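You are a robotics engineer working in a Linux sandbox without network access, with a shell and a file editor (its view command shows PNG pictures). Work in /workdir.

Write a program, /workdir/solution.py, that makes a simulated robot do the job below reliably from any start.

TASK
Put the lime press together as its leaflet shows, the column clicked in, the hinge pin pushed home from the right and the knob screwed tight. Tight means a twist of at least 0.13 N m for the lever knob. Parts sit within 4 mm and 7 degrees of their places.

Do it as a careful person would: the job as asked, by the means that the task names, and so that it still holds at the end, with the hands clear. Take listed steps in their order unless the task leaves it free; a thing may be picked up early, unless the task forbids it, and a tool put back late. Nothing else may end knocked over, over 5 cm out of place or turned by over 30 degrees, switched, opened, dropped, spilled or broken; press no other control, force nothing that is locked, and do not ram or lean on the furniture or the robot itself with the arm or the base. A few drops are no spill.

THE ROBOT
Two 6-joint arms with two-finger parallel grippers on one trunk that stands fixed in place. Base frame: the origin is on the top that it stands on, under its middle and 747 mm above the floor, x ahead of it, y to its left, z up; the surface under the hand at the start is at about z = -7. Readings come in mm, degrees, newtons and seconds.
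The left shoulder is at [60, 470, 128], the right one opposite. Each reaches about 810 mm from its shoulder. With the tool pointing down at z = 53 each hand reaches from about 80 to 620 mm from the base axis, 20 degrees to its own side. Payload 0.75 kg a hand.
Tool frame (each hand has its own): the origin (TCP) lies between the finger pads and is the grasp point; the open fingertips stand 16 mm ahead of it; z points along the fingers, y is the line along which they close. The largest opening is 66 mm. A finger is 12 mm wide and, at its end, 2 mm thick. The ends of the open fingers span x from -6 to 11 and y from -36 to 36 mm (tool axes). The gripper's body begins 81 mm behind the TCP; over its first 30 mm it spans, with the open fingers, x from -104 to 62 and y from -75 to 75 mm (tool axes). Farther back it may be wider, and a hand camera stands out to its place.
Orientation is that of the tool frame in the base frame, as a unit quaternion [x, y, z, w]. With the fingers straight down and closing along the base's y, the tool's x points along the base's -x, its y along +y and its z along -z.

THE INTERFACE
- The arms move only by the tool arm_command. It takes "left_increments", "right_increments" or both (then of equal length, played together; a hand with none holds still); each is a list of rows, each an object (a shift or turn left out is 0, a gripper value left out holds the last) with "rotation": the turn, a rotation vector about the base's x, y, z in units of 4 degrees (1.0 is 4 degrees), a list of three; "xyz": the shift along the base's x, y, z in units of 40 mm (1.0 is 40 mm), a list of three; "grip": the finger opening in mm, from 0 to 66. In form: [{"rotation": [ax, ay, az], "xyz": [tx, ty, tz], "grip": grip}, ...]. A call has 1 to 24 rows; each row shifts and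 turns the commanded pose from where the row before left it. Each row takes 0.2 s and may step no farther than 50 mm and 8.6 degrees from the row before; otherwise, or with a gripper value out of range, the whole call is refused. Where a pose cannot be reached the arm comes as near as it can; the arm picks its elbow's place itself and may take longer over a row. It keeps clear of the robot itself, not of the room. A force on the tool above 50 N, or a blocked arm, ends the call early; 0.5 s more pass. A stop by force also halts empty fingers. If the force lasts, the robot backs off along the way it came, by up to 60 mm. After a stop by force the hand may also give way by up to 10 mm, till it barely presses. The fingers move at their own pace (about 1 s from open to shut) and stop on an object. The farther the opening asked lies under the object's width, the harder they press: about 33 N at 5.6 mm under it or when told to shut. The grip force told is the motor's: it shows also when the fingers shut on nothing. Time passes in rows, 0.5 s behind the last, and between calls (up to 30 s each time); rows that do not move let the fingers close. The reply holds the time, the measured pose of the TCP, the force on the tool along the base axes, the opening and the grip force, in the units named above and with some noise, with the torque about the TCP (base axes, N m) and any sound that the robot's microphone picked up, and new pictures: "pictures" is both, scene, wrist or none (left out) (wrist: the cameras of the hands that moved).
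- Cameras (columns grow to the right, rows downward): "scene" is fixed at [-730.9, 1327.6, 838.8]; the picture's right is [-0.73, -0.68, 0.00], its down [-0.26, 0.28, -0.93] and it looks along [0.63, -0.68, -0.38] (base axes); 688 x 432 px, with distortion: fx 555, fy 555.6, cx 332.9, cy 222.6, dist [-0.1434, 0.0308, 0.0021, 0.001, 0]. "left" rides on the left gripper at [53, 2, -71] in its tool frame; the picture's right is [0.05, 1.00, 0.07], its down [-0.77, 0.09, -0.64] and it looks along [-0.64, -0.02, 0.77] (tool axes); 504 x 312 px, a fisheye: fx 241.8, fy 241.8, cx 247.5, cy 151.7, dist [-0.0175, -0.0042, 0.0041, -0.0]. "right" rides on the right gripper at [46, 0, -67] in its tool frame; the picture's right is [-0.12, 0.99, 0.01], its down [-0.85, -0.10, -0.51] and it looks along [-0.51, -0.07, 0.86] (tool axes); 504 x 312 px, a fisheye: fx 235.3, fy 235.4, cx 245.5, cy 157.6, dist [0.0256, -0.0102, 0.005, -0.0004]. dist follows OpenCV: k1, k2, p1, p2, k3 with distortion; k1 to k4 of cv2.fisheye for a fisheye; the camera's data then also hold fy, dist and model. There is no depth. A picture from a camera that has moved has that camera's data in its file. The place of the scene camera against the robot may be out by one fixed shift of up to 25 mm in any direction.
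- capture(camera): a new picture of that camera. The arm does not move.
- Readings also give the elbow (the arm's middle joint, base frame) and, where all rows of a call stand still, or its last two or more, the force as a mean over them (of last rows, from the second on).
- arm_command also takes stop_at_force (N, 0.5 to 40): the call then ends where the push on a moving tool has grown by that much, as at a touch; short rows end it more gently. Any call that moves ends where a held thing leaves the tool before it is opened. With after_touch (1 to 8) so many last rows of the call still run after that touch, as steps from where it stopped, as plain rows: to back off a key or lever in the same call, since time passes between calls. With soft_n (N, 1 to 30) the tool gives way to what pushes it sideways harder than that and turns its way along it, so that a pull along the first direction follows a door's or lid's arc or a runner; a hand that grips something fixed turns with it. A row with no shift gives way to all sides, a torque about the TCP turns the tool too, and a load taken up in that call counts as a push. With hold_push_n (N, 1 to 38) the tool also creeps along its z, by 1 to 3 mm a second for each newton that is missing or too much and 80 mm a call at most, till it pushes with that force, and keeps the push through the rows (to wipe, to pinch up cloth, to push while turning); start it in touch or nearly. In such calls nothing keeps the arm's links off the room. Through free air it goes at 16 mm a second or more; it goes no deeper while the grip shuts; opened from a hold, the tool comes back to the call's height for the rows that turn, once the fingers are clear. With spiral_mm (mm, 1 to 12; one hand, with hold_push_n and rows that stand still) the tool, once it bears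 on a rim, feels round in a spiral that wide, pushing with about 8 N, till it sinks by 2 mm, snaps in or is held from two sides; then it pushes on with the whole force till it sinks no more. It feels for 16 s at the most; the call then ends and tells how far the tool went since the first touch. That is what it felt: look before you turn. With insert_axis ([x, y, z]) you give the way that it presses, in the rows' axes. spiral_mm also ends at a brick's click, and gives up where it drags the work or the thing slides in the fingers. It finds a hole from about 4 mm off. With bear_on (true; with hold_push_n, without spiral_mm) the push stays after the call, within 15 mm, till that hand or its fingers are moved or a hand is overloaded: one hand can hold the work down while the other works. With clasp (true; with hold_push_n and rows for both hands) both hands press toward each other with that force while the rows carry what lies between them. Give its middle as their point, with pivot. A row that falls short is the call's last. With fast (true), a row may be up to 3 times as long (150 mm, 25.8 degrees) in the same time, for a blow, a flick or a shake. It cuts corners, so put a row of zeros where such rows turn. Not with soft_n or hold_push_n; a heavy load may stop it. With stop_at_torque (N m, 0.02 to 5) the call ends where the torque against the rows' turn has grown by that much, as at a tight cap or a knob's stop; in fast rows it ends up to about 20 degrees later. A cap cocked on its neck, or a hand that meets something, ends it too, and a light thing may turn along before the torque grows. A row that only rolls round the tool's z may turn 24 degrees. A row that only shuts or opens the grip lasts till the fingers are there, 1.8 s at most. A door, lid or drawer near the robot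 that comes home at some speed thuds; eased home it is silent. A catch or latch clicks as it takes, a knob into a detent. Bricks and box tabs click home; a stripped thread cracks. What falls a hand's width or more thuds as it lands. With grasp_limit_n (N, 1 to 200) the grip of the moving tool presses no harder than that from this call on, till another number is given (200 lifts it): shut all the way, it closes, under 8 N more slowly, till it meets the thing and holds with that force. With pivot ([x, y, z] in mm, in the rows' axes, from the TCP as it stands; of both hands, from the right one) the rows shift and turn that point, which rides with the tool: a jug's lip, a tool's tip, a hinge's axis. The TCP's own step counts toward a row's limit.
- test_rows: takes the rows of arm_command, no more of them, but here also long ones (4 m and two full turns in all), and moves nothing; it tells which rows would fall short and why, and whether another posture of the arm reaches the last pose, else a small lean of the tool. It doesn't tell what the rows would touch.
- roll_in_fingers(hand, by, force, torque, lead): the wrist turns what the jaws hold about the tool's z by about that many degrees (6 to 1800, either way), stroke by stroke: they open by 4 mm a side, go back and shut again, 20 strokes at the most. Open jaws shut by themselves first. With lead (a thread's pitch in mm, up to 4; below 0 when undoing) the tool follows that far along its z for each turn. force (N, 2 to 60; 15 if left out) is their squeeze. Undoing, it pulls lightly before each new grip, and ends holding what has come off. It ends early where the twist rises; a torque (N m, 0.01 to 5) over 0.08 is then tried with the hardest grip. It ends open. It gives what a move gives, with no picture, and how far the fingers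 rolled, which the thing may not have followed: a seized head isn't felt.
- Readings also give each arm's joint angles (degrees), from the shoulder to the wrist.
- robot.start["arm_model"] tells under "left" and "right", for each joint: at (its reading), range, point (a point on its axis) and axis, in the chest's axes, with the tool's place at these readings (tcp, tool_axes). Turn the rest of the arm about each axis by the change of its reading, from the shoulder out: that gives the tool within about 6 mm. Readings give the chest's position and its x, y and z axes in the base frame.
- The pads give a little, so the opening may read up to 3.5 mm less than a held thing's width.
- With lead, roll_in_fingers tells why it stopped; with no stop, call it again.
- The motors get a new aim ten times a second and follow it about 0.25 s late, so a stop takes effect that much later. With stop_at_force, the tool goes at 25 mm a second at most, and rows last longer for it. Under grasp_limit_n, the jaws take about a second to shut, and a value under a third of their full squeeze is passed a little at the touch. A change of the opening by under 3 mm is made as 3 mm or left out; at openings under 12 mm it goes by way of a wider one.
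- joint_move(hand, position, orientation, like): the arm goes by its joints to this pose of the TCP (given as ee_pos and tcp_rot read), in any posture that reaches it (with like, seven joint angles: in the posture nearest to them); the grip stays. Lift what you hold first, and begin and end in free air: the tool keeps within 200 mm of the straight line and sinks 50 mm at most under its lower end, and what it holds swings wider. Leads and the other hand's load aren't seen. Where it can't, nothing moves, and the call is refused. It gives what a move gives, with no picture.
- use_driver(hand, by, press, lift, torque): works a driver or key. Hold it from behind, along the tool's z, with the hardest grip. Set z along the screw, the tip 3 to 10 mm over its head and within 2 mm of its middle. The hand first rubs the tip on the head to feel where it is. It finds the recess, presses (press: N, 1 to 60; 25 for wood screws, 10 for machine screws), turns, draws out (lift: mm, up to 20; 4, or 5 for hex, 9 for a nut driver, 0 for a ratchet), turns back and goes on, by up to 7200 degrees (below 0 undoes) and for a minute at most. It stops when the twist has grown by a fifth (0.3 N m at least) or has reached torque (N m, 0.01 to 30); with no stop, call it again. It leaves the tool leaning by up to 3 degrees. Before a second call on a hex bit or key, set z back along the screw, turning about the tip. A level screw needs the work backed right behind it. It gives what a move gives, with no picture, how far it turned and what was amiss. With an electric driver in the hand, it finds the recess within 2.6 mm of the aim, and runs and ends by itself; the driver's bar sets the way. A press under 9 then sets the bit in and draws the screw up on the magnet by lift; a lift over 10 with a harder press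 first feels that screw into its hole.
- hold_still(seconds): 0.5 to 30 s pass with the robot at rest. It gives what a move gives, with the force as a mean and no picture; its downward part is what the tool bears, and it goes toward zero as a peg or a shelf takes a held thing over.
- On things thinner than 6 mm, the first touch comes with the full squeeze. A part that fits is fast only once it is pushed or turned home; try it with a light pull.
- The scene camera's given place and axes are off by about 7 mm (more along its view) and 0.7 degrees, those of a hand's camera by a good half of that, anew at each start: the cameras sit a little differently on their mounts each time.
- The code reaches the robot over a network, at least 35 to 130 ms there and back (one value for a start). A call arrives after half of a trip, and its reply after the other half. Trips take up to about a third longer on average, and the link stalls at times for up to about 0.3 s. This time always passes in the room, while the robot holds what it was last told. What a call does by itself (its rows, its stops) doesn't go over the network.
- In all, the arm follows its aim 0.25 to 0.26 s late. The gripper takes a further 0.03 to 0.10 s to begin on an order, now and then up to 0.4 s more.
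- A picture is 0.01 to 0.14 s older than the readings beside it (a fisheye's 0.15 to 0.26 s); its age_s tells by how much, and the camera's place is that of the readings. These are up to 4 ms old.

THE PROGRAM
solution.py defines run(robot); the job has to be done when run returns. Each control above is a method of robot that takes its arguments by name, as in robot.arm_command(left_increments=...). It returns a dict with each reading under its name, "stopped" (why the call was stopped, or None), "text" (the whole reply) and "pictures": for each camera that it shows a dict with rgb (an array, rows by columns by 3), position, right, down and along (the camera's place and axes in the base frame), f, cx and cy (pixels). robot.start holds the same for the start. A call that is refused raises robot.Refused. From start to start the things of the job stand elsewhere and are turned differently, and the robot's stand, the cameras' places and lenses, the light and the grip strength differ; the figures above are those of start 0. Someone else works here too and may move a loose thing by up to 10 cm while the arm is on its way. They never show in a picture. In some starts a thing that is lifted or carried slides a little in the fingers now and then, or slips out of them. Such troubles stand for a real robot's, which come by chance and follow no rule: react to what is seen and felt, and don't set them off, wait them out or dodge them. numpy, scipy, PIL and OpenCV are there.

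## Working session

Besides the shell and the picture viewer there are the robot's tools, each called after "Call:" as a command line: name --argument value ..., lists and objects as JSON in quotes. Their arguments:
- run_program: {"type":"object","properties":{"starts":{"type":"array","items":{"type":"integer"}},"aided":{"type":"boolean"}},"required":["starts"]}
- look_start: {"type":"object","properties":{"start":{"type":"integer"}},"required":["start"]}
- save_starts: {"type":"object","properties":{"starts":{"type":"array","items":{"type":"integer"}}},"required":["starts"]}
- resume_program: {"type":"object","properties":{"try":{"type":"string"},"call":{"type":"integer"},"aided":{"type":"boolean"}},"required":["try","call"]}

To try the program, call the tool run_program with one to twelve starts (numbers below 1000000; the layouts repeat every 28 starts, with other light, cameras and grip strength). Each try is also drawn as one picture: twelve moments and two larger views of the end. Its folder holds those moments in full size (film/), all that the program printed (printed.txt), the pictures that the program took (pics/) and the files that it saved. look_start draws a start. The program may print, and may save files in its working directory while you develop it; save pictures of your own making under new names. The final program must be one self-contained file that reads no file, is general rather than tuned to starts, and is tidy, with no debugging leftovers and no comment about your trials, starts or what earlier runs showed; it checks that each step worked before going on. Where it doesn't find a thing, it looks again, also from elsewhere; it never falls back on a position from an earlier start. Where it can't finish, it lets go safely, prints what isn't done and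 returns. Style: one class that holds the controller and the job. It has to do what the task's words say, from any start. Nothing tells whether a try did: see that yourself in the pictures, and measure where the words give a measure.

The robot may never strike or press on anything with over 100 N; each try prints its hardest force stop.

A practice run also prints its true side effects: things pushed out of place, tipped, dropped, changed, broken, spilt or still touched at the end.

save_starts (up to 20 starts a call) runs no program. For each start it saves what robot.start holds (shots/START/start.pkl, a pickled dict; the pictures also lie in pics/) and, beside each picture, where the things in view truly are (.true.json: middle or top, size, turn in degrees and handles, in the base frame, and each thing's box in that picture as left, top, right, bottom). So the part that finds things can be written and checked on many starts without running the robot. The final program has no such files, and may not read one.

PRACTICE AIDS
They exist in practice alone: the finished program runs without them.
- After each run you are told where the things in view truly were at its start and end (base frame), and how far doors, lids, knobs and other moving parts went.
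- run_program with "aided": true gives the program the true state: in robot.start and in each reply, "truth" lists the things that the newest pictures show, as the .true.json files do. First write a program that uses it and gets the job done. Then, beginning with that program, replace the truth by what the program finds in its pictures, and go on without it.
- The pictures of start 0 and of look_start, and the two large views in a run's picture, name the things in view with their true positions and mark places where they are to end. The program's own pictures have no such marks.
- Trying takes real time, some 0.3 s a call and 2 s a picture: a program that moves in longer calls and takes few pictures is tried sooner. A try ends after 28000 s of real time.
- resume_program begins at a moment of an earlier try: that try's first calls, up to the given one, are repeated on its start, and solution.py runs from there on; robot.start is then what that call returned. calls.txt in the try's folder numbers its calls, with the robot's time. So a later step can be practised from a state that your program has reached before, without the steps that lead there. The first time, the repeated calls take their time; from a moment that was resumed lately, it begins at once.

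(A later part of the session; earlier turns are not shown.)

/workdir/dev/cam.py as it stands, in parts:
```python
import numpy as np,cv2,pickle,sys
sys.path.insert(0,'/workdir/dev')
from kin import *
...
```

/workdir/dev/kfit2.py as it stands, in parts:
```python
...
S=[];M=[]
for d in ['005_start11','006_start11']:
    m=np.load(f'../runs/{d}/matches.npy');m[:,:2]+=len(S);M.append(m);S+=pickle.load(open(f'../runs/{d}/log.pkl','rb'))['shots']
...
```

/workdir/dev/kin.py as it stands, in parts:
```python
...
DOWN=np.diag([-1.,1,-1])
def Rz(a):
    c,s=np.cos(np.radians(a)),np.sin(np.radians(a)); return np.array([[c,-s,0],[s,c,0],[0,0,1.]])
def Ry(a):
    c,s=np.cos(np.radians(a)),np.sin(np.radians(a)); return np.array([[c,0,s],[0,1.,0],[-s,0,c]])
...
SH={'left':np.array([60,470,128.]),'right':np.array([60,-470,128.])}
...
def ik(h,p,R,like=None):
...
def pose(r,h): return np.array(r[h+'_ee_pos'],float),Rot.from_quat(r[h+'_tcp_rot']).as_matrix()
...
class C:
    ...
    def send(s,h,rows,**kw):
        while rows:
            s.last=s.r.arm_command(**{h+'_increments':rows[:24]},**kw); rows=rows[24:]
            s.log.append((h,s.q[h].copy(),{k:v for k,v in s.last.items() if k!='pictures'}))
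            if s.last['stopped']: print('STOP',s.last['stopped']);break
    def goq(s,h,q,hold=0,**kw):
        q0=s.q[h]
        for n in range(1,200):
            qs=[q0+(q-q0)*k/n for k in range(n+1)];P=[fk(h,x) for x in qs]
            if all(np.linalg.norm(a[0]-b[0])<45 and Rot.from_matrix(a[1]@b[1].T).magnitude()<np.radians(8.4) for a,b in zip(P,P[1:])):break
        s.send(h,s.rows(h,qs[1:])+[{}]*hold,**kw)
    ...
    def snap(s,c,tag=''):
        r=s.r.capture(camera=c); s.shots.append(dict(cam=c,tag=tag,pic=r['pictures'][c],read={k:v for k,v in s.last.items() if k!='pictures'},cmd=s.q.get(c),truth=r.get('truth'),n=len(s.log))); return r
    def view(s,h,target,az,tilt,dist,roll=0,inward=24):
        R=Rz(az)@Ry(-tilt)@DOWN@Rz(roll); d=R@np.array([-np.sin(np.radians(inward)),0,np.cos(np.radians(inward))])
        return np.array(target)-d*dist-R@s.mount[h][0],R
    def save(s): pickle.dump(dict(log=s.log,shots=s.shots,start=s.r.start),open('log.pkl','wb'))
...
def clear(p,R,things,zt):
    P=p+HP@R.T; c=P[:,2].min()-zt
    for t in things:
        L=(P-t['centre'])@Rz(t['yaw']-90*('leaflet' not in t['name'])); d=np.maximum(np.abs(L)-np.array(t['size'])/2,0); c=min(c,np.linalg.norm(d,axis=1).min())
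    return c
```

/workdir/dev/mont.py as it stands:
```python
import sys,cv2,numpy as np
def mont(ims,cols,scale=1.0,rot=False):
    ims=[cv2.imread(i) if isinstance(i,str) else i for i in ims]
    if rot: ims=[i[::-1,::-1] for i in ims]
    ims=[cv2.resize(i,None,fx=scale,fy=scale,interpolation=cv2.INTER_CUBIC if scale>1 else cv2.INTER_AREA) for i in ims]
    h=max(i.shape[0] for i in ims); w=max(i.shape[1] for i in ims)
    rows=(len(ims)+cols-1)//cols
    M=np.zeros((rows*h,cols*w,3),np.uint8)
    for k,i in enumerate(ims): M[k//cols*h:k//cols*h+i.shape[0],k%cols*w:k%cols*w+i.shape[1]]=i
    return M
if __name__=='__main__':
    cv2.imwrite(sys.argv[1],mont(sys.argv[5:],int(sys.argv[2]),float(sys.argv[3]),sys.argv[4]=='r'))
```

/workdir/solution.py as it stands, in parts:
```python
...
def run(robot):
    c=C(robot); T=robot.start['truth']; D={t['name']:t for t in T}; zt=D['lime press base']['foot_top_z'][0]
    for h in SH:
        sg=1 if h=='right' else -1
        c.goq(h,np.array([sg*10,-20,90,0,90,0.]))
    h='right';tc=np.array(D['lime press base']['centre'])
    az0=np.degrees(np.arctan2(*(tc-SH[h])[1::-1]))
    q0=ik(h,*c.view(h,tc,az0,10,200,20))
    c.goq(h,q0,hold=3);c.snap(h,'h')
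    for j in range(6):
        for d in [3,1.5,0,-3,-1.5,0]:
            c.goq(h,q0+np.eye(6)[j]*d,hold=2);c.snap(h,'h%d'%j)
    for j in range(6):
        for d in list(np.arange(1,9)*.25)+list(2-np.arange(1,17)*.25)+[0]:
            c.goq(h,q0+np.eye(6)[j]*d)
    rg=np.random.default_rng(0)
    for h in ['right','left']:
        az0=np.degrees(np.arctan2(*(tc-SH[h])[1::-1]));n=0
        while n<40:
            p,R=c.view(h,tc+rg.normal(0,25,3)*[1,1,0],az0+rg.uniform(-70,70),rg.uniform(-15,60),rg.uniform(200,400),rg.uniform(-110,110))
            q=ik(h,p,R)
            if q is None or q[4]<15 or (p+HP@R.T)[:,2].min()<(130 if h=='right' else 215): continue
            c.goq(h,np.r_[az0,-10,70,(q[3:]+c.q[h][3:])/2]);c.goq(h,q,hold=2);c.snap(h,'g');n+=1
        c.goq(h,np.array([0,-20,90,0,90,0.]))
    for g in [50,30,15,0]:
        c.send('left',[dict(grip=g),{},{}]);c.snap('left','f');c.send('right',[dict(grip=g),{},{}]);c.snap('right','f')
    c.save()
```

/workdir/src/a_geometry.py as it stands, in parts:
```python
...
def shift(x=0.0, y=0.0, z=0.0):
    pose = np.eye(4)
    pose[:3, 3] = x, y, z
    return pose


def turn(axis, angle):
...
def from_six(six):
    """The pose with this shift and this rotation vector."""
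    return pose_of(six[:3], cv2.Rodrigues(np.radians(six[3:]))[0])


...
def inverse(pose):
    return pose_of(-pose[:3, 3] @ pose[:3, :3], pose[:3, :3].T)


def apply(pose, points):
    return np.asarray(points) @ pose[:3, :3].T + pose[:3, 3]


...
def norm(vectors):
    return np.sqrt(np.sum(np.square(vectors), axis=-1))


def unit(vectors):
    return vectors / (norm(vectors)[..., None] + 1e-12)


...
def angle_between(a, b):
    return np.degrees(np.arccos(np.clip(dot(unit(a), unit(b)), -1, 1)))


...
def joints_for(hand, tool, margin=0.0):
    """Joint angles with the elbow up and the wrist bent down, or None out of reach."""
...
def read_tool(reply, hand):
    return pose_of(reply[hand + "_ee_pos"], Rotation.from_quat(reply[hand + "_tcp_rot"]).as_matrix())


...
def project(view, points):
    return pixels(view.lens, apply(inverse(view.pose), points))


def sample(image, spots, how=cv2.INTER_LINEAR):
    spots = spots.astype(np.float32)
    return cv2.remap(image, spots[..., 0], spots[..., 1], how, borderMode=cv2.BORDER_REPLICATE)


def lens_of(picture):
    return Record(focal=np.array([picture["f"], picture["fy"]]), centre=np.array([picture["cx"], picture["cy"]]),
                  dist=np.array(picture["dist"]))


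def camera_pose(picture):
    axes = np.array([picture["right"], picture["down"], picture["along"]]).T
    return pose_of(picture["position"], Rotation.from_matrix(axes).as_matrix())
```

```bash
cd /workdir; cat > src/b_solids.py <<'E'

# ---------------------------------------------------------------- solids and their edges


def loft(rings, bevel=0.0, trust=1.0):
    """A solid through rings of points, each anticlockwise, going up on its outside."""
    a = np.array(rings, float)
    b = np.roll(a, -1, axis=1)
    normal = unit(np.cross(b[1:] - a[:-1], a[1:] - b[:-1]))
    faces = np.concatenate([np.stack(corners, axis=2).reshape(-1, 3, 3)
                            for corners in ((a[:-1], b[:-1], b[1:]), (a[:-1], b[1:], a[1:]))])
    faces = faces[norm(np.cross(faces[:, 1] - faces[:, 0], faces[:, 2] - faces[:, 0])) > 1e-6]
    first = 0 if np.allclose(a[0], a[-1]) else 1
    around = np.stack([a[:-1], b[:-1], np.roll(normal, 1, axis=0), normal], axis=2)[first:]
    along = np.stack([a[:-1], a[1:], np.roll(normal, 1, axis=1), normal], axis=2)
    marks = []
    for start, end, one, two in np.concatenate([around.reshape(-1, 4, 3), along.reshape(-1, 4, 3)]):
        length = norm(end - start)
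        if length > 1e-6 and one @ two < 0.9999:
            count = int(np.ceil(length / 2.2))
            marks += [np.r_[start + (end - start) * (k + 0.5) / count, (end - start) / length, one, two,
                            length / count, bevel, trust] for k in range(count)]
    return Record(faces=faces, marks=np.array(marks))


def outline(x0, x1, y0, y1, z, radius=(0, 0, 0, 0)):
    """A rectangle with these corner radii."""
    points = []
    for k, (x, y, r) in enumerate(zip((x1, x0, x0, x1), (y1, y1, y0, y0), radius)):
        cx, cy = x - r * (1 if k in (0, 3) else -1), y - r * (1 if k < 2 else -1)
        for angle in np.radians(90 * k + np.linspace(0, 90, 7 if r else 1)):
            points.append((cx + r * np.cos(angle), cy + r * np.sin(angle), z))
    return np.array(points)


def capped(rings, **style):
    return loft([0 * rings[0] + rings[0].mean(axis=0), *rings, 0 * rings[0] + rings[-1].mean(axis=0)], **style)


def block(x0, x1, y0, y1, z0, z1, **style):
    return capped([outline(x0, x1, y0, y1, z) for z in (z0, z1)], **style)


def sleeve(outer, inner, z0, z1):
    """A rectangular tube, given by its outer and inner half sizes."""
    solid = loft([outline(-x, x, -y, y, z) for (x, y), z in
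                  ((outer, z0), (outer, z1), (inner, z1), (inner, z0), (outer, z0))])
    solid.marks[:, 13] = 1.2 * (np.abs(solid.marks[:, :2]) > np.add(inner, 1)).any(axis=1)
    return solid


def pierced(rim, z1, hole, floor=None, **style):
    """A plate from the outline rim up to z1 with a round hole (x, y, radius), which may have a floor."""
    steps = np.maximum(1, (angle_between(rim[:, :2] - hole[:2], np.roll(rim[:, :2], -1, 0) - hole[:2]) / 10).round())
    rim = np.concatenate([np.linspace(a, b, int(n), endpoint=False)
                          for a, b, n in zip(rim, np.roll(rim, -1, 0), steps)])
    bore, z0 = hole[:2] + hole[2] * unit(rim[:, :2] - hole[:2]), rim[0, 2]
    rings = [(rim[:, :2], z0), (rim[:, :2], z1), (bore, z1)]
    if floor is None:
        rings += [(bore, z0), rings[0]]
    else:
        rings = [(0 * bore + hole[:2], z0), *rings, (bore, floor), (0 * bore + hole[:2], floor)]
    solid = loft([np.c_[flat, np.full(len(flat), z)] for flat, z in rings], **style)
    solid.marks[norm(solid.marks[:, :2] - hole[:2]) < hole[2] + 0.1, 13] = 0
    return solid


def lathe(profile, sides=32, **style):
    """A solid of revolution through (radius, z) pairs."""
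    angle = np.linspace(0, 2 * np.pi, sides, endpoint=False)
    return loft([np.c_[r * np.cos(angle), r * np.sin(angle), np.full(sides, z)] for r, z in profile], **style)


def moved(pose, solid):
    marks = solid.marks.copy()
    marks[:, :12] = (marks[:, :12].reshape(-1, 3) @ pose[:3, :3].T).reshape(-1, 12)
    marks[:, :3] += pose[:3, 3]
    return Record(faces=apply(pose, solid.faces), marks=marks)


def shape_of(solids, scale=1.0):
    """Faces, and marks along the edges with their direction and the normals on both sides."""
    marks = np.concatenate([solid.marks for solid in solids])
    marks = marks[marks[:, 14] > 0]
    faces = np.concatenate([solid.faces for solid in solids]) * scale
    low, high = faces.min(axis=(0, 1)), faces.max(axis=(0, 1))
    return Record(faces=faces, points=marks[:, :3] * scale, along=marks[:, 3:6], one=marks[:, 6:9],
                  two=marks[:, 9:12], length=marks[:, 12], bevel=marks[:, 13], trust=marks[:, 14],
                  low=low, high=high, middle=(low + high) / 2, radius=norm(high - low) / 2)


def hidden(faces, eye, points):
    """Which points lie behind the faces, seen from the eye."""
    a, b, c = (faces - eye).transpose(1, 0, 2)
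    volume = dot(np.cross(a, b), c)
    front = volume < -1e-6
    a, b, c, sight = a[front], b[front], c[front], (points - eye).astype(np.float32)
    u, v, w = (sight @ (np.cross(p, q) / volume[front, None]).T.astype(np.float32)
               for p, q in ((b, c), (c, a), (a, b)))
    return ((u >= 0) & (v >= 0) & (w >= 0) & (u + v + w > 1.002)).any(axis=1)


def contours(shape, eye):
    """The outlines and creases that show from the eye: points, normals and the length that each stands for."""
    sight = unit(eye - shape.points)
    face_one, face_two, fold = dot(shape.one, sight) > 0, dot(shape.two, sight) > 0, dot(shape.one, shape.two)
    rim, sharp = face_one != face_two, fold < 0.75
    keep = np.flatnonzero(rim | (sharp & face_one))
    out = unit(shape.one + shape.two)
    keep = keep[~hidden(shape.faces, eye, shape.points[keep] + 0.25 * out[keep])]
    sight, out, rim, sharp, fold = sight[keep], out[keep], rim[keep], sharp[keep], fold[keep]
    across = np.cross(shape.along[keep], sight)
    normal = unit(np.where(sharp[:, None], across, out - sight * dot(out, sight)[:, None]))
    normal *= np.where(dot(normal, out) < 0, -1, 1)[:, None]
    rounding = np.where(rim[:, None], normal, out) - out / np.sqrt(np.maximum(0.5 + fold / 2, 0.1))[:, None]
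    weight = shape.length[keep] * np.abs(dot(across, normal)) * shape.trust[keep] * np.where(rim, 1.0, 0.4)
    return shape.points[keep] + shape.bevel[keep, None] * rounding, normal, weight, keep

E
cat > src/d_fit.py <<'E'

# ---------------------------------------------------------------- fitting shapes to pictures


def body_of(shape, pose, spread=None, about=None, hand=None):
    """A shape at a pose.  With a spread (three shifts and turns in the frame about) a fit may move it."""
    about = shift(*apply(pose, shape.middle)) if about is None else about
    return Record(shape=shape, pose=pose, spread=spread, about=about, hand=hand, support=0.0, seen=0.0)


def visible_edges(view, body, bodies):
    """The body's edge points that show in a view, with their pixels and normals there."""
    eye = view.pose[:3, 3]
    local, normal, weight, keep = contours(body.shape, apply(inverse(body.pose), eye))
    world = apply(body.pose, local)
    spots = project(view, world)
    shown = sample(view.clear, spots[None], cv2.INTER_NEAREST)[0] > 0 if len(spots) else np.zeros(0, bool)
    for other in bodies:
        if other is not body:
            middle = apply(other.pose, other.shape.middle) - eye
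            near = np.flatnonzero(shown & (norm(np.cross(unit(world - eye), middle)) < other.shape.radius))
            if len(near):
                back = inverse(other.pose)
                lifted = world[near] + 1.5 * unit(eye - world[near])
                shown[near] = ~hidden(other.shape.faces, apply(back, eye), apply(back, lifted))
    across = project(view, apply(body.pose, local + 0.1 * normal)) - spots
    weight = np.minimum(weight * view.lens.focal[0] / norm(world - eye) / 4, 1.5)
    return Record(view=view, body=body, local=local[shown], spots=spots[shown], across=unit(across[shown]),
                  weight=weight[shown], keep=keep[shown])


def find_steps(edges, reach):
    """Adds the steps in colour that cross each edge point's normal: their offsets and how plain they are."""
    offsets = np.arange(-reach - 1, reach + 1.1, 0.5)
    across, aside = edges.across[:, None], (edges.across @ [[0, 1], [-1, 0]])[:, None]
    line = edges.spots[:, None] + offsets[:, None] * across
    rows = [sample(edges.view.image, line + k * aside, cv2.INTER_CUBIC) for k in (-1.5, 0, 1.5)]
    mean = sum(rows) / 3
    slope = norm(mean[:, 2:] - mean[:, :-2])
    skew = norm(rows[2] - rows[0])[:, 2:-2] / 3
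    before, peak, after = slope[:, :-2], slope[:, 1:-1], slope[:, 2:]
    plain = (peak > before) * (peak >= after) * peak ** 2 / (peak ** 2 + edges.view.grain ** 2)
    plain *= (peak ** 2 / (peak ** 2 + 2 * skew ** 2 + 1e-6)) ** 2
    plain *= peak / (ndimage.maximum_filter1d(peak, 13, axis=1) + 1e-6)
    place = offsets[2:-2] + 0.25 * np.clip((after - before) / (2 * peak - before - after + 1e-6), -1, 1)
    best = np.argsort(-plain, axis=1)[:, :6]
    edges.place, edges.plain = (np.take_along_axis(x, best, axis=1) for x in (place, plain))


def pull_of(edges, blur):
    """World points, their pixel gradients, how far the picture's steps pull them, and how surely."""
    world = apply(edges.body.pose, edges.local)
    spots = project(edges.view, world[None] + 0.1 * np.eye(4, 3)[:, None])
    slope = dot(spots[:3] - spots[3], edges.across).T / 0.1
    miss = edges.place - dot(spots[3] - edges.spots, edges.across)[:, None]
    share = edges.plain * np.exp(-0.5 * (miss / blur) ** 2)
    total = share.sum(axis=1)
    return world, slope, dot(share ** 2, miss) / (dot(share, share) + 1e-12), total / (total + 0.15)


def twist_rows(world, slope, frame):
    axes = frame[:3, :3]
    return np.c_[slope @ axes, np.radians(np.cross(world - frame[:3, 3], slope) @ axes)]


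def gather_edges(views, bodies, blockers, reach):
    found = [visible_edges(view, body, [*bodies, *blockers]) for view in views for body in bodies]
    found = [edges for edges in found if len(edges.spots) > 3]
    for edges in found:
        find_steps(edges, reach)
    return found


def fit(views, bodies, blockers=(), blurs=(4, 2, 1), wobble=(0.4, 0.08)):
    """Moves the bodies that have a spread onto the edges in the views, and rates how well all are borne out.

    Each view may be off by the wobble (mm, degrees), except against what its own hand holds.
    """
    views = [Record(**{**vars(view), "about": view.pose, "spread": np.repeat(wobble, 3)}) for view in views]
    free = [body for body in bodies if body.spread is not None] + views
    starts = [item.pose for item in free]
    slot = {id(item): slice(6 * k, 6 * k + 6) for k, item in enumerate(free)}
    prior = np.concatenate([item.spread for item in free]) ** -2.0
    state, found, normal = np.zeros(len(prior)), [], np.diag(prior)
    for blur in blurs:
        found = gather_edges(views, bodies, blockers, 2 + 2.5 * blur)
        for softness in blur * np.array([1, 1, 0.85, 0.7, 0.6]):
            normal, drive = np.diag(prior), -prior * state
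            for edges in found:
                world, slope, miss, sure = pull_of(edges, softness)
                rows = np.zeros((len(world), len(state)))
                if edges.body.spread is not None:
                    rows[:, slot[id(edges.body)]] = twist_rows(world, slope, edges.body.about)
                if edges.body.hand != edges.view.hand:
                    rows[:, slot[id(edges.view)]] = -twist_rows(world, slope, edges.view.about)
                weighted = rows.T * (edges.weight * sure / (0.7 + 0.3 * softness) ** 2)
                normal, drive = normal + weighted @ rows, drive + weighted @ miss
            state += np.linalg.solve(normal, drive)
            for item, start in zip(free, starts):
                item.pose = item.about @ from_six(state[slot[id(item)]]) @ inverse(item.about) @ start
    doubt = np.sqrt(np.diag(np.linalg.inv(normal)))
    for body in bodies:
        own = [edges for edges in found if edges.body is body]
        body.seen = sum(edges.weight.sum() for edges in own)
        body.support = sum(edges.weight @ pull_of(edges, 0.6)[3] for edges in own) / (body.seen + 3)
        if body.spread is not None:
            body.change, body.doubt = state[slot[id(body)]], doubt[slot[id(body)]]
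    return views

E
cat > dev/lib.py <<'E'
import pickle,sys,glob,time,os
sys.path.insert(0,'/workdir/dev')
for _f in sorted(glob.glob('/workdir/src/*.py')): exec(compile(open(_f).read(),_f,'exec'))
from mont import mont
np.set_printoptions(precision=2,suppress=True,linewidth=200)
NAMES={'lime press base':'base','steel juice cup':'cup','funnel holder':'holder','press funnel':'funnel','strainer cone':'cone','return spring':'spring','press head':'head','press lever':'lever','hinge pin':'pin','press column':'column','lever knob':'knob','press parts rack':'rack'}
def rawview(s,pose):
    p=s['pic'];img=cv2.GaussianBlur(p['rgb'].astype(np.float32),(0,0),.7)
    dark=(cv2.GaussianBlur(p['rgb'].max(2),(0,0),2)<62).astype(np.uint8)&(img[...,1]<img[...,0]*1.2+3);dark=cv2.morphologyEx(dark,cv2.MORPH_OPEN,np.ones((5,5)));n,lab,st,_=cv2.connectedComponentsWithStats(dark)
    bad=np.isin(lab,[i for i in range(1,n) if st[i,4]>3000]);bad[[0,-1]]=1;bad[:,[0,-1]]=1
    return Record(hand=s['cam'],lens=lens_of(p),pose=pose,image=img,rgb=p['rgb'],clear=1-cv2.dilate(bad.astype(np.uint8),np.ones((9,9))),grain=5.,tag=s['tag'])
def load11():
    S=sum([pickle.load(open(f'/workdir/runs/{d}/log.pkl','rb'))['shots'] for d in ['005_start11','006_start11']],[])
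    C=pickle.load(open('/workdir/dev/cal11.pkl','rb'))[0][0][1]
    return S,[rawview(s,c) for s,c in zip(S,C)]
def overlay(v,bodies,centre=None,half=None,n=480,blockers=(),draw=True):
    if centre is None: x0=y0=0;k=n/504;size=(n,int(312*k))
    else:
        c=project(v,np.array(centre,float));h=half*v.lens.focal[0]/norm(centre-v.pose[:3,3]);x0,y0=c-h;k=n/(2*h);size=(n,n)
    im=cv2.warpAffine(np.ascontiguousarray(v.rgb[...,::-1]),np.array([[k,0,-k*x0],[0,k,-k*y0]]),size,flags=cv2.INTER_CUBIC)
    for i,b in enumerate(bodies if draw else []):
        e=visible_edges(v,b,[*bodies,*blockers])
        for s in (e.spots-[x0,y0])*k: cv2.circle(im,(int(s[0]*16),int(s[1]*16)),14,[(255,0,255),(0,0,255),(255,255,0),(0,255,255),(255,80,0)][i%5],-1,cv2.LINE_AA,4)
    return np.ascontiguousarray(im[::-1,::-1])
def plane(v,F,xr,yr,k=6,grid=10):
    x=np.arange(xr[0],xr[1],1/k);y=np.arange(yr[1],yr[0],-1/k);W=apply(F,np.stack(np.broadcast_arrays(x[None],y[:,None],0),-1))
    im=sample(np.ascontiguousarray(v.rgb[...,::-1]),project(v,W),cv2.INTER_CUBIC)
    for gx in range(int(np.ceil(xr[0]/grid))*grid,xr[1],grid):
        cv2.putText(im,str(gx),(int((gx-xr[0])*k)-6,10),0,.35,(255,255,255))
        for gy in range(int(np.ceil(yr[0]/grid))*grid,yr[1],grid):
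            cv2.drawMarker(im,(int((gx-xr[0])*k),int((yr[1]-gy)*k)),(255,0,255),0,4)
            cv2.putText(im,str(gy),(0,int((yr[1]-gy)*k)+3),0,.35,(255,255,255))
    return im
E
cd dev; python3 - <<'E'
from lib import *
S,V=load11()
def fr(c,yaw): return shift(c[0],c[1],-2.3)@turn('z',yaw-90)
ims=[]
def best(F,n=1):
    o=[]
    for v in V:
        d=v.pose[:3,3]-F[:3,3];u=project(v,F[:3,3])
        if 100<u[0]<400 and 40<u[1]<260 and v.clear[int(u[1]),int(u[0])] and v.tag[0]!='h': o.append((abs(unit(d)@F[:3,2])**3/norm(d),id(v),v))
    return [x[2] for x in sorted(o,reverse=True)[:n]]
B=fr((389,-45),-79);Lv=fr((523,-79),1)
for F,xr,yr,n in [(B@shift(z=12),(-90,90),(-60,60),1),(B@shift(z=86),(-90,90),(-60,60),1),(Lv@shift(z=25)@turn('x',90)@shift(y=-25),(-90,90),(-10,60),2),(Lv@shift(z=36),(-90,90),(-25,25),2)]:
    ims+=[plane(v,F,xr,yr,5) for v in best(F,n)]
cv2.imwrite('/tmp/a.png',np.vstack([np.hstack(ims[i:i+2]) for i in (0,2,4)]))
E
```

```text
(no output)
```

View /tmp/a.png

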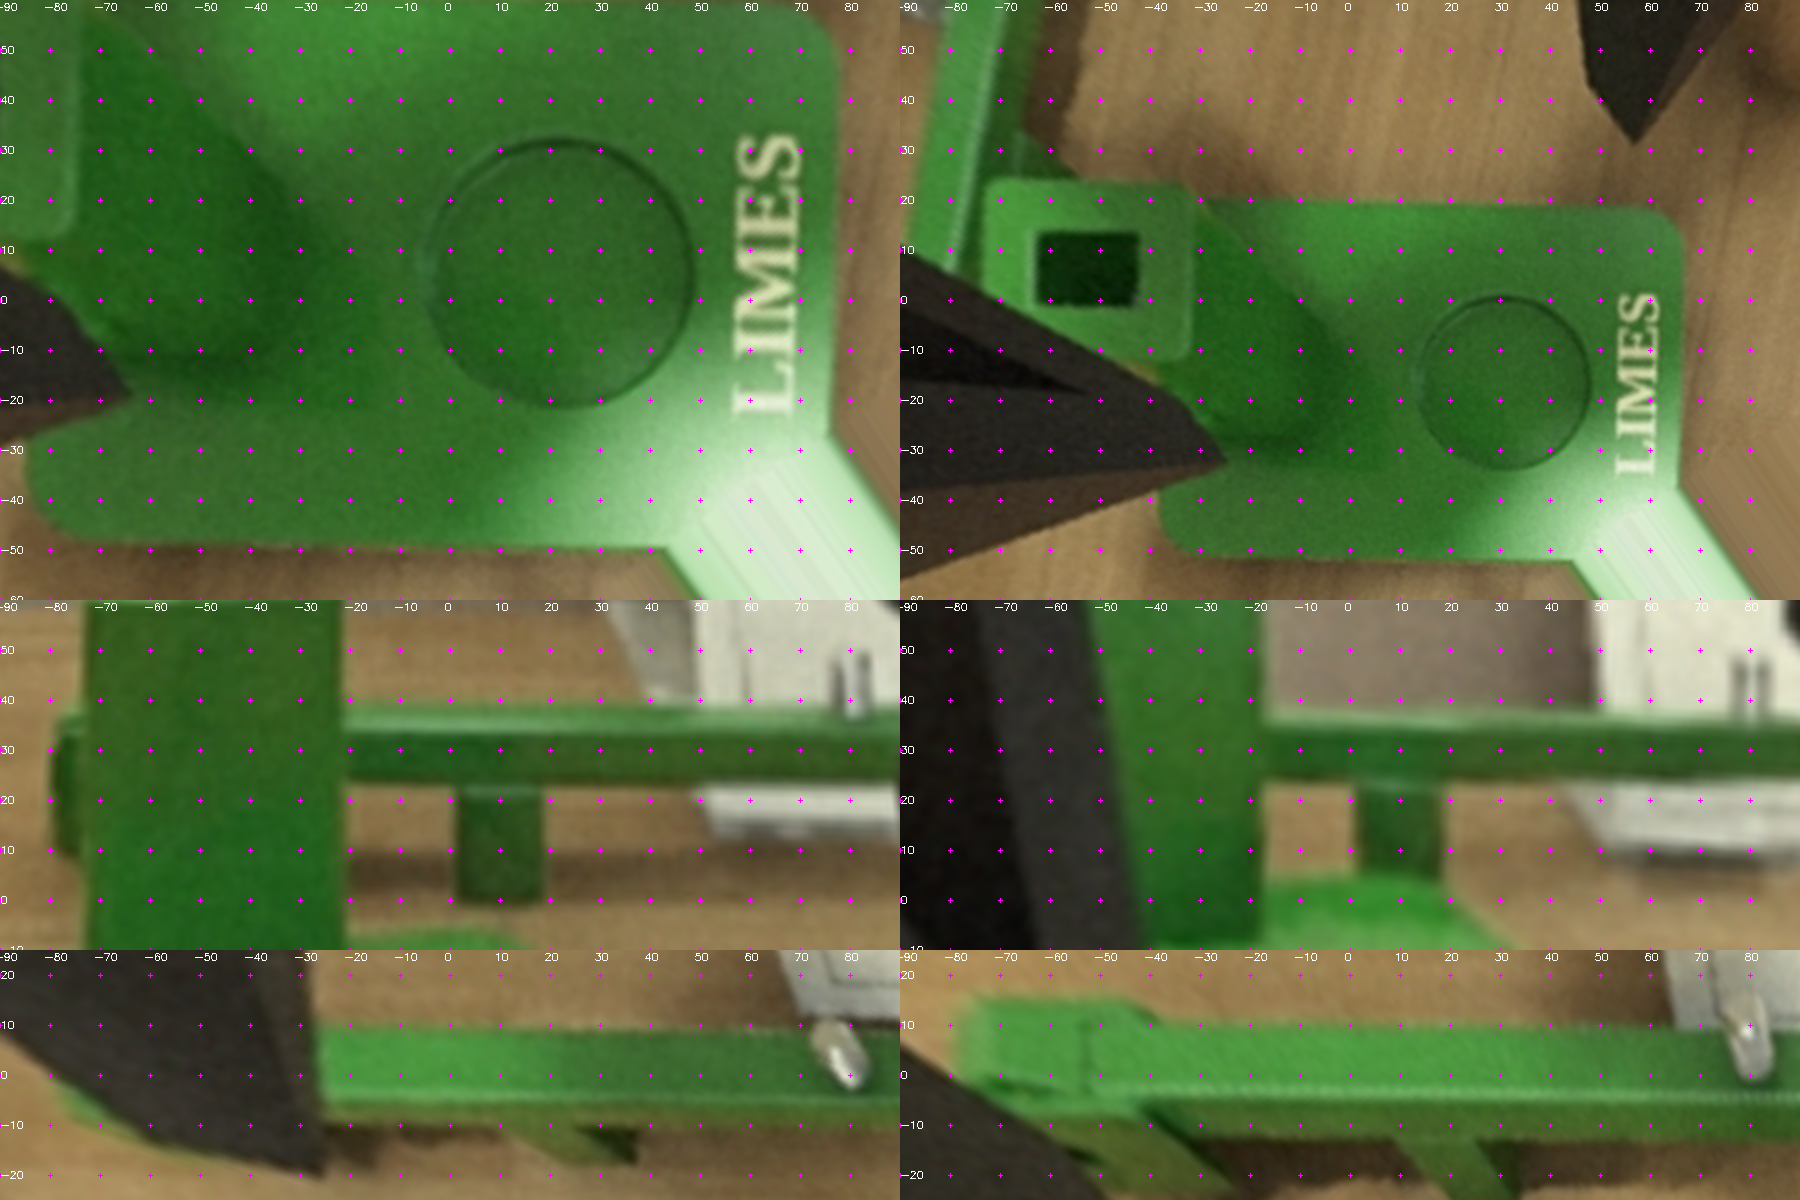

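```bash
cd /workdir; cat > solution.py <<'E'
import sys; sys.path.insert(0,'/workdir/dev')
from kin import *
def run(robot):
    c=C(robot); T=robot.start['truth']; D={t['name']:t for t in T}; zt=D['lime press base']['foot_top_z'][0]
    for h in SH:
        sg=1 if h=='right' else -1
        c.goq(h,np.array([sg*10,-20,90,0,90,0.]))
    lv=np.array(D['press lever']['centre']);f=Rz(D['press lever']['yaw']-90)[:,0];col=np.array(D['press column']['centre'])
    for name,tc,h in [('lever',lv-70*f,'right'),('lever',lv-70*f,'left'),('lever',lv+50*f,'right'),('rack',col+[-60,20,-70],'left')]:
        az0=np.degrees(np.arctan2(*(tc-SH[h])[1::-1]));n=0
        for az,tilt,roll in [(0,-20,0),(0,0,90),(0,20,0),(0,50,0),(-45,45,0),(-80,35,0),(45,50,0),(70,45,0)]:
            for dist in range(220 if name=='rack' else 110,280,10):
                p,R=c.view(h,tc,az0+az,tilt,dist,roll)
                if clear(p,R,T,zt)>28 and np.linalg.norm(p-R[:,2]*60-col-[0,0,70])>110 and np.linalg.norm(p-R[:,2]*160-col-[0,0,70])>110: break
            else: continue
            q=ik(h,p,R)
            if q is None or q[4]<15: continue
            qu=ik(h,p+[0,0,150]-(tc-SH[h])*[.08,.08,0],R)
            if qu is None or qu[4]<15: continue
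            c.goq(h,qu);c.goq(h,q,hold=2);c.snap(h,name);c.goq(h,qu);n+=1
        print(name,n)
        c.goq(h,np.array([az0,-20,90,0,90,0.]))
    P=np.array([300,-100,260.])
    for g in (66,20):
      for yaw in (0,45,90,135,180) if g==66 else (180,90,0):
        c.goq('right',ik('right',P,Rz(yaw)@DOWN));c.send('right',[dict(grip=g)])
        for dz,dist in ((60,260),(20,170)):
            c.goq('left',ik('left',*c.view('left',P+[0,0,dz],-90,66,dist)),hold=2);c.snap('left','grip')
    c.goq('right',np.array([10,-20,90,0,90,0.]))
    for p in [(300,200,300),(250,300,300),(350,100,330)]:
        c.goq('left',ik('left',np.array(p,float),Rz(-150)@Ry(-50)@DOWN),hold=2);c.snap('left','mast')
    c.save()
E
```

```text
(no output)
```

Call:
run_program --starts '[26]' --aided true

```text
start 26: the program crashed; ended at 162 s after 127 calls; force stops 0; side effects: none; picture: runs/007_start26/film.png
truly, at the start (base frame, mm): lime press base middle [430.0, -197.0, 36.0], turned -58.0 degrees; steel juice cup middle [263.0, -315.0, 18.0], turned -11.0 degrees; funnel holder middle [626.0, -44.0, 6.0], turned -37.0 degrees; press funnel middle [442.0, 184.0, 12.0], turned -65.0 degrees; strainer cone middle [200.0, -524.0, 11.0], turned 155.0 degrees; return spring middle [276.0, -482.0, 15.0], turned -148.0 degrees; press head middle [453.0, -400.0, 9.0], turned 36.0 degrees; press lever middle [331.0, -45.0, 17.0], turned 111.0 degrees; hinge pin middle [301.0, 111.0, 12.0], turned -90.0 degrees; press column middle [333.0, 98.0, 88.0], turned 92.0 degrees; lever knob middle [224.0, -137.0, 7.0], turned -61.0 degrees; blue clay cup middle [337.0, 480.0, 18.0], turned -128.0 degrees; yellow clay cup middle [279.0, 371.0, 18.0], turned -25.0 degrees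; green clay cup middle [358.0, 313.0, 18.0], turned -45.0 degrees; tasting carrier leaflet middle [580.0, 668.0, 121.0], turned -84.0 degrees; deck rest middle [334.0, 692.0, -2.0], turned -100.0 degrees
truly, at the end (base frame, mm): lime press base middle [430.0, -197.0, 36.0], turned -58.0 degrees; steel juice cup middle [263.0, -315.0, 18.0], turned -11.0 degrees; funnel holder middle [626.0, -44.0, 6.0], turned -37.0 degrees; press funnel middle [442.0, 184.0, 12.0], turned -65.0 degrees; strainer cone middle [200.0, -524.0, 11.0], turned 155.0 degrees; return spring middle [276.0, -482.0, 15.0], turned -148.0 degrees; press head middle [453.0, -400.0, 9.0], turned 36.0 degrees; press lever middle [331.0, -45.0, 17.0], turned 111.0 degrees; hinge pin middle [301.0, 111.0, 12.0], turned -90.0 degrees; press column middle [333.0, 98.0, 88.0], turned 92.0 degrees; lever knob middle [224.0, -137.0, 7.0], turned -61.0 degrees; yellow clay cup middle [279.0, 371.0, 18.0], turned -25.0 degrees; green clay cup middle [358.0, 313.0, 18.0], turned -45.0 degrees; blue clay cup middle [337.0, 480.0, 18.0], turned -128.0 degrees; press parts rack middle [263.0, 55.0, 13.0], turned -88.0 degrees; lime press leaflet middle [665.0, -395.0, 121.0], turned -87.0 degrees
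lever 5
lever 4
lever 3
rack 5
Traceback (most recent call last):
  File "solution.py", line 31, in run
    c.goq('left',ik('left',np.array(p,float),Rz(-150)@Ry(-50)@DOWN),hold=2);c.snap('left','mast')
    ~~~~~^^^^^^^^^^^^^^^^^^^^^^^^^^^^^^^^^^^^^^^^^^^^^^^^^^^^^^^^^^^^^^^^^^
  File "/workdir/dev/kin.py", line 61, in goq
    qs=[q0+(q-q0)*k/n for k in range(n+1)];P=[fk(h,x) for x in qs]
            ~^~~
TypeError: unsupported operand type(s) for -: 'NoneType' and 'float'
```

```bash
cd /workdir/dev; cat >> lib.py <<'E'
import json
def from_pics(d,start):
    st=pickle.load(open(f'/workdir/shots/{start}/start.pkl','rb'));S=[]
    for f in sorted(glob.glob(d+'/pics/*.json'))[3:]:
        p=json.load(open(f));h=f.split('_')[-1][:-5]
        if h not in HANDS: continue
        p['rgb']=cv2.imread(f[:-4]+'png')[...,::-1].copy();m=inverse(read_tool(st,h))@camera_pose(st['pictures'][h])
        S.append(dict(cam=h,pic=p,tag='',mount=m,q=joints_for(h,camera_pose(p)@inverse(m),-3)))
    return S
E
python3 - <<'E'
from lib import *
S=from_pics('../runs/007_start26',26);V=[rawview(s,camera_pose(s['pic'])) for s in S];print(len(V))
lv=np.array([331,-45,17.]);f=turn('z',21)[:3,0]
cv2.imwrite('/tmp/a.png',mont([overlay(v,[],lv-70*f,45,370) for v in V[:9]]+[overlay(v,[],lv+50*f,60,370) for v in V[10:12]]+[overlay(v,[],np.array([263,55,10.]),140,370) for v in V[13:17]],5))
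cv2.imwrite('/tmp/b.png',mont([(255*(v.rgb[:,100:400,::-1]/255.)**.6).astype(np.uint8) for v in V[17:27:2]+V[18:27:2]],5,1.25,True))
E
```

```text
35
```

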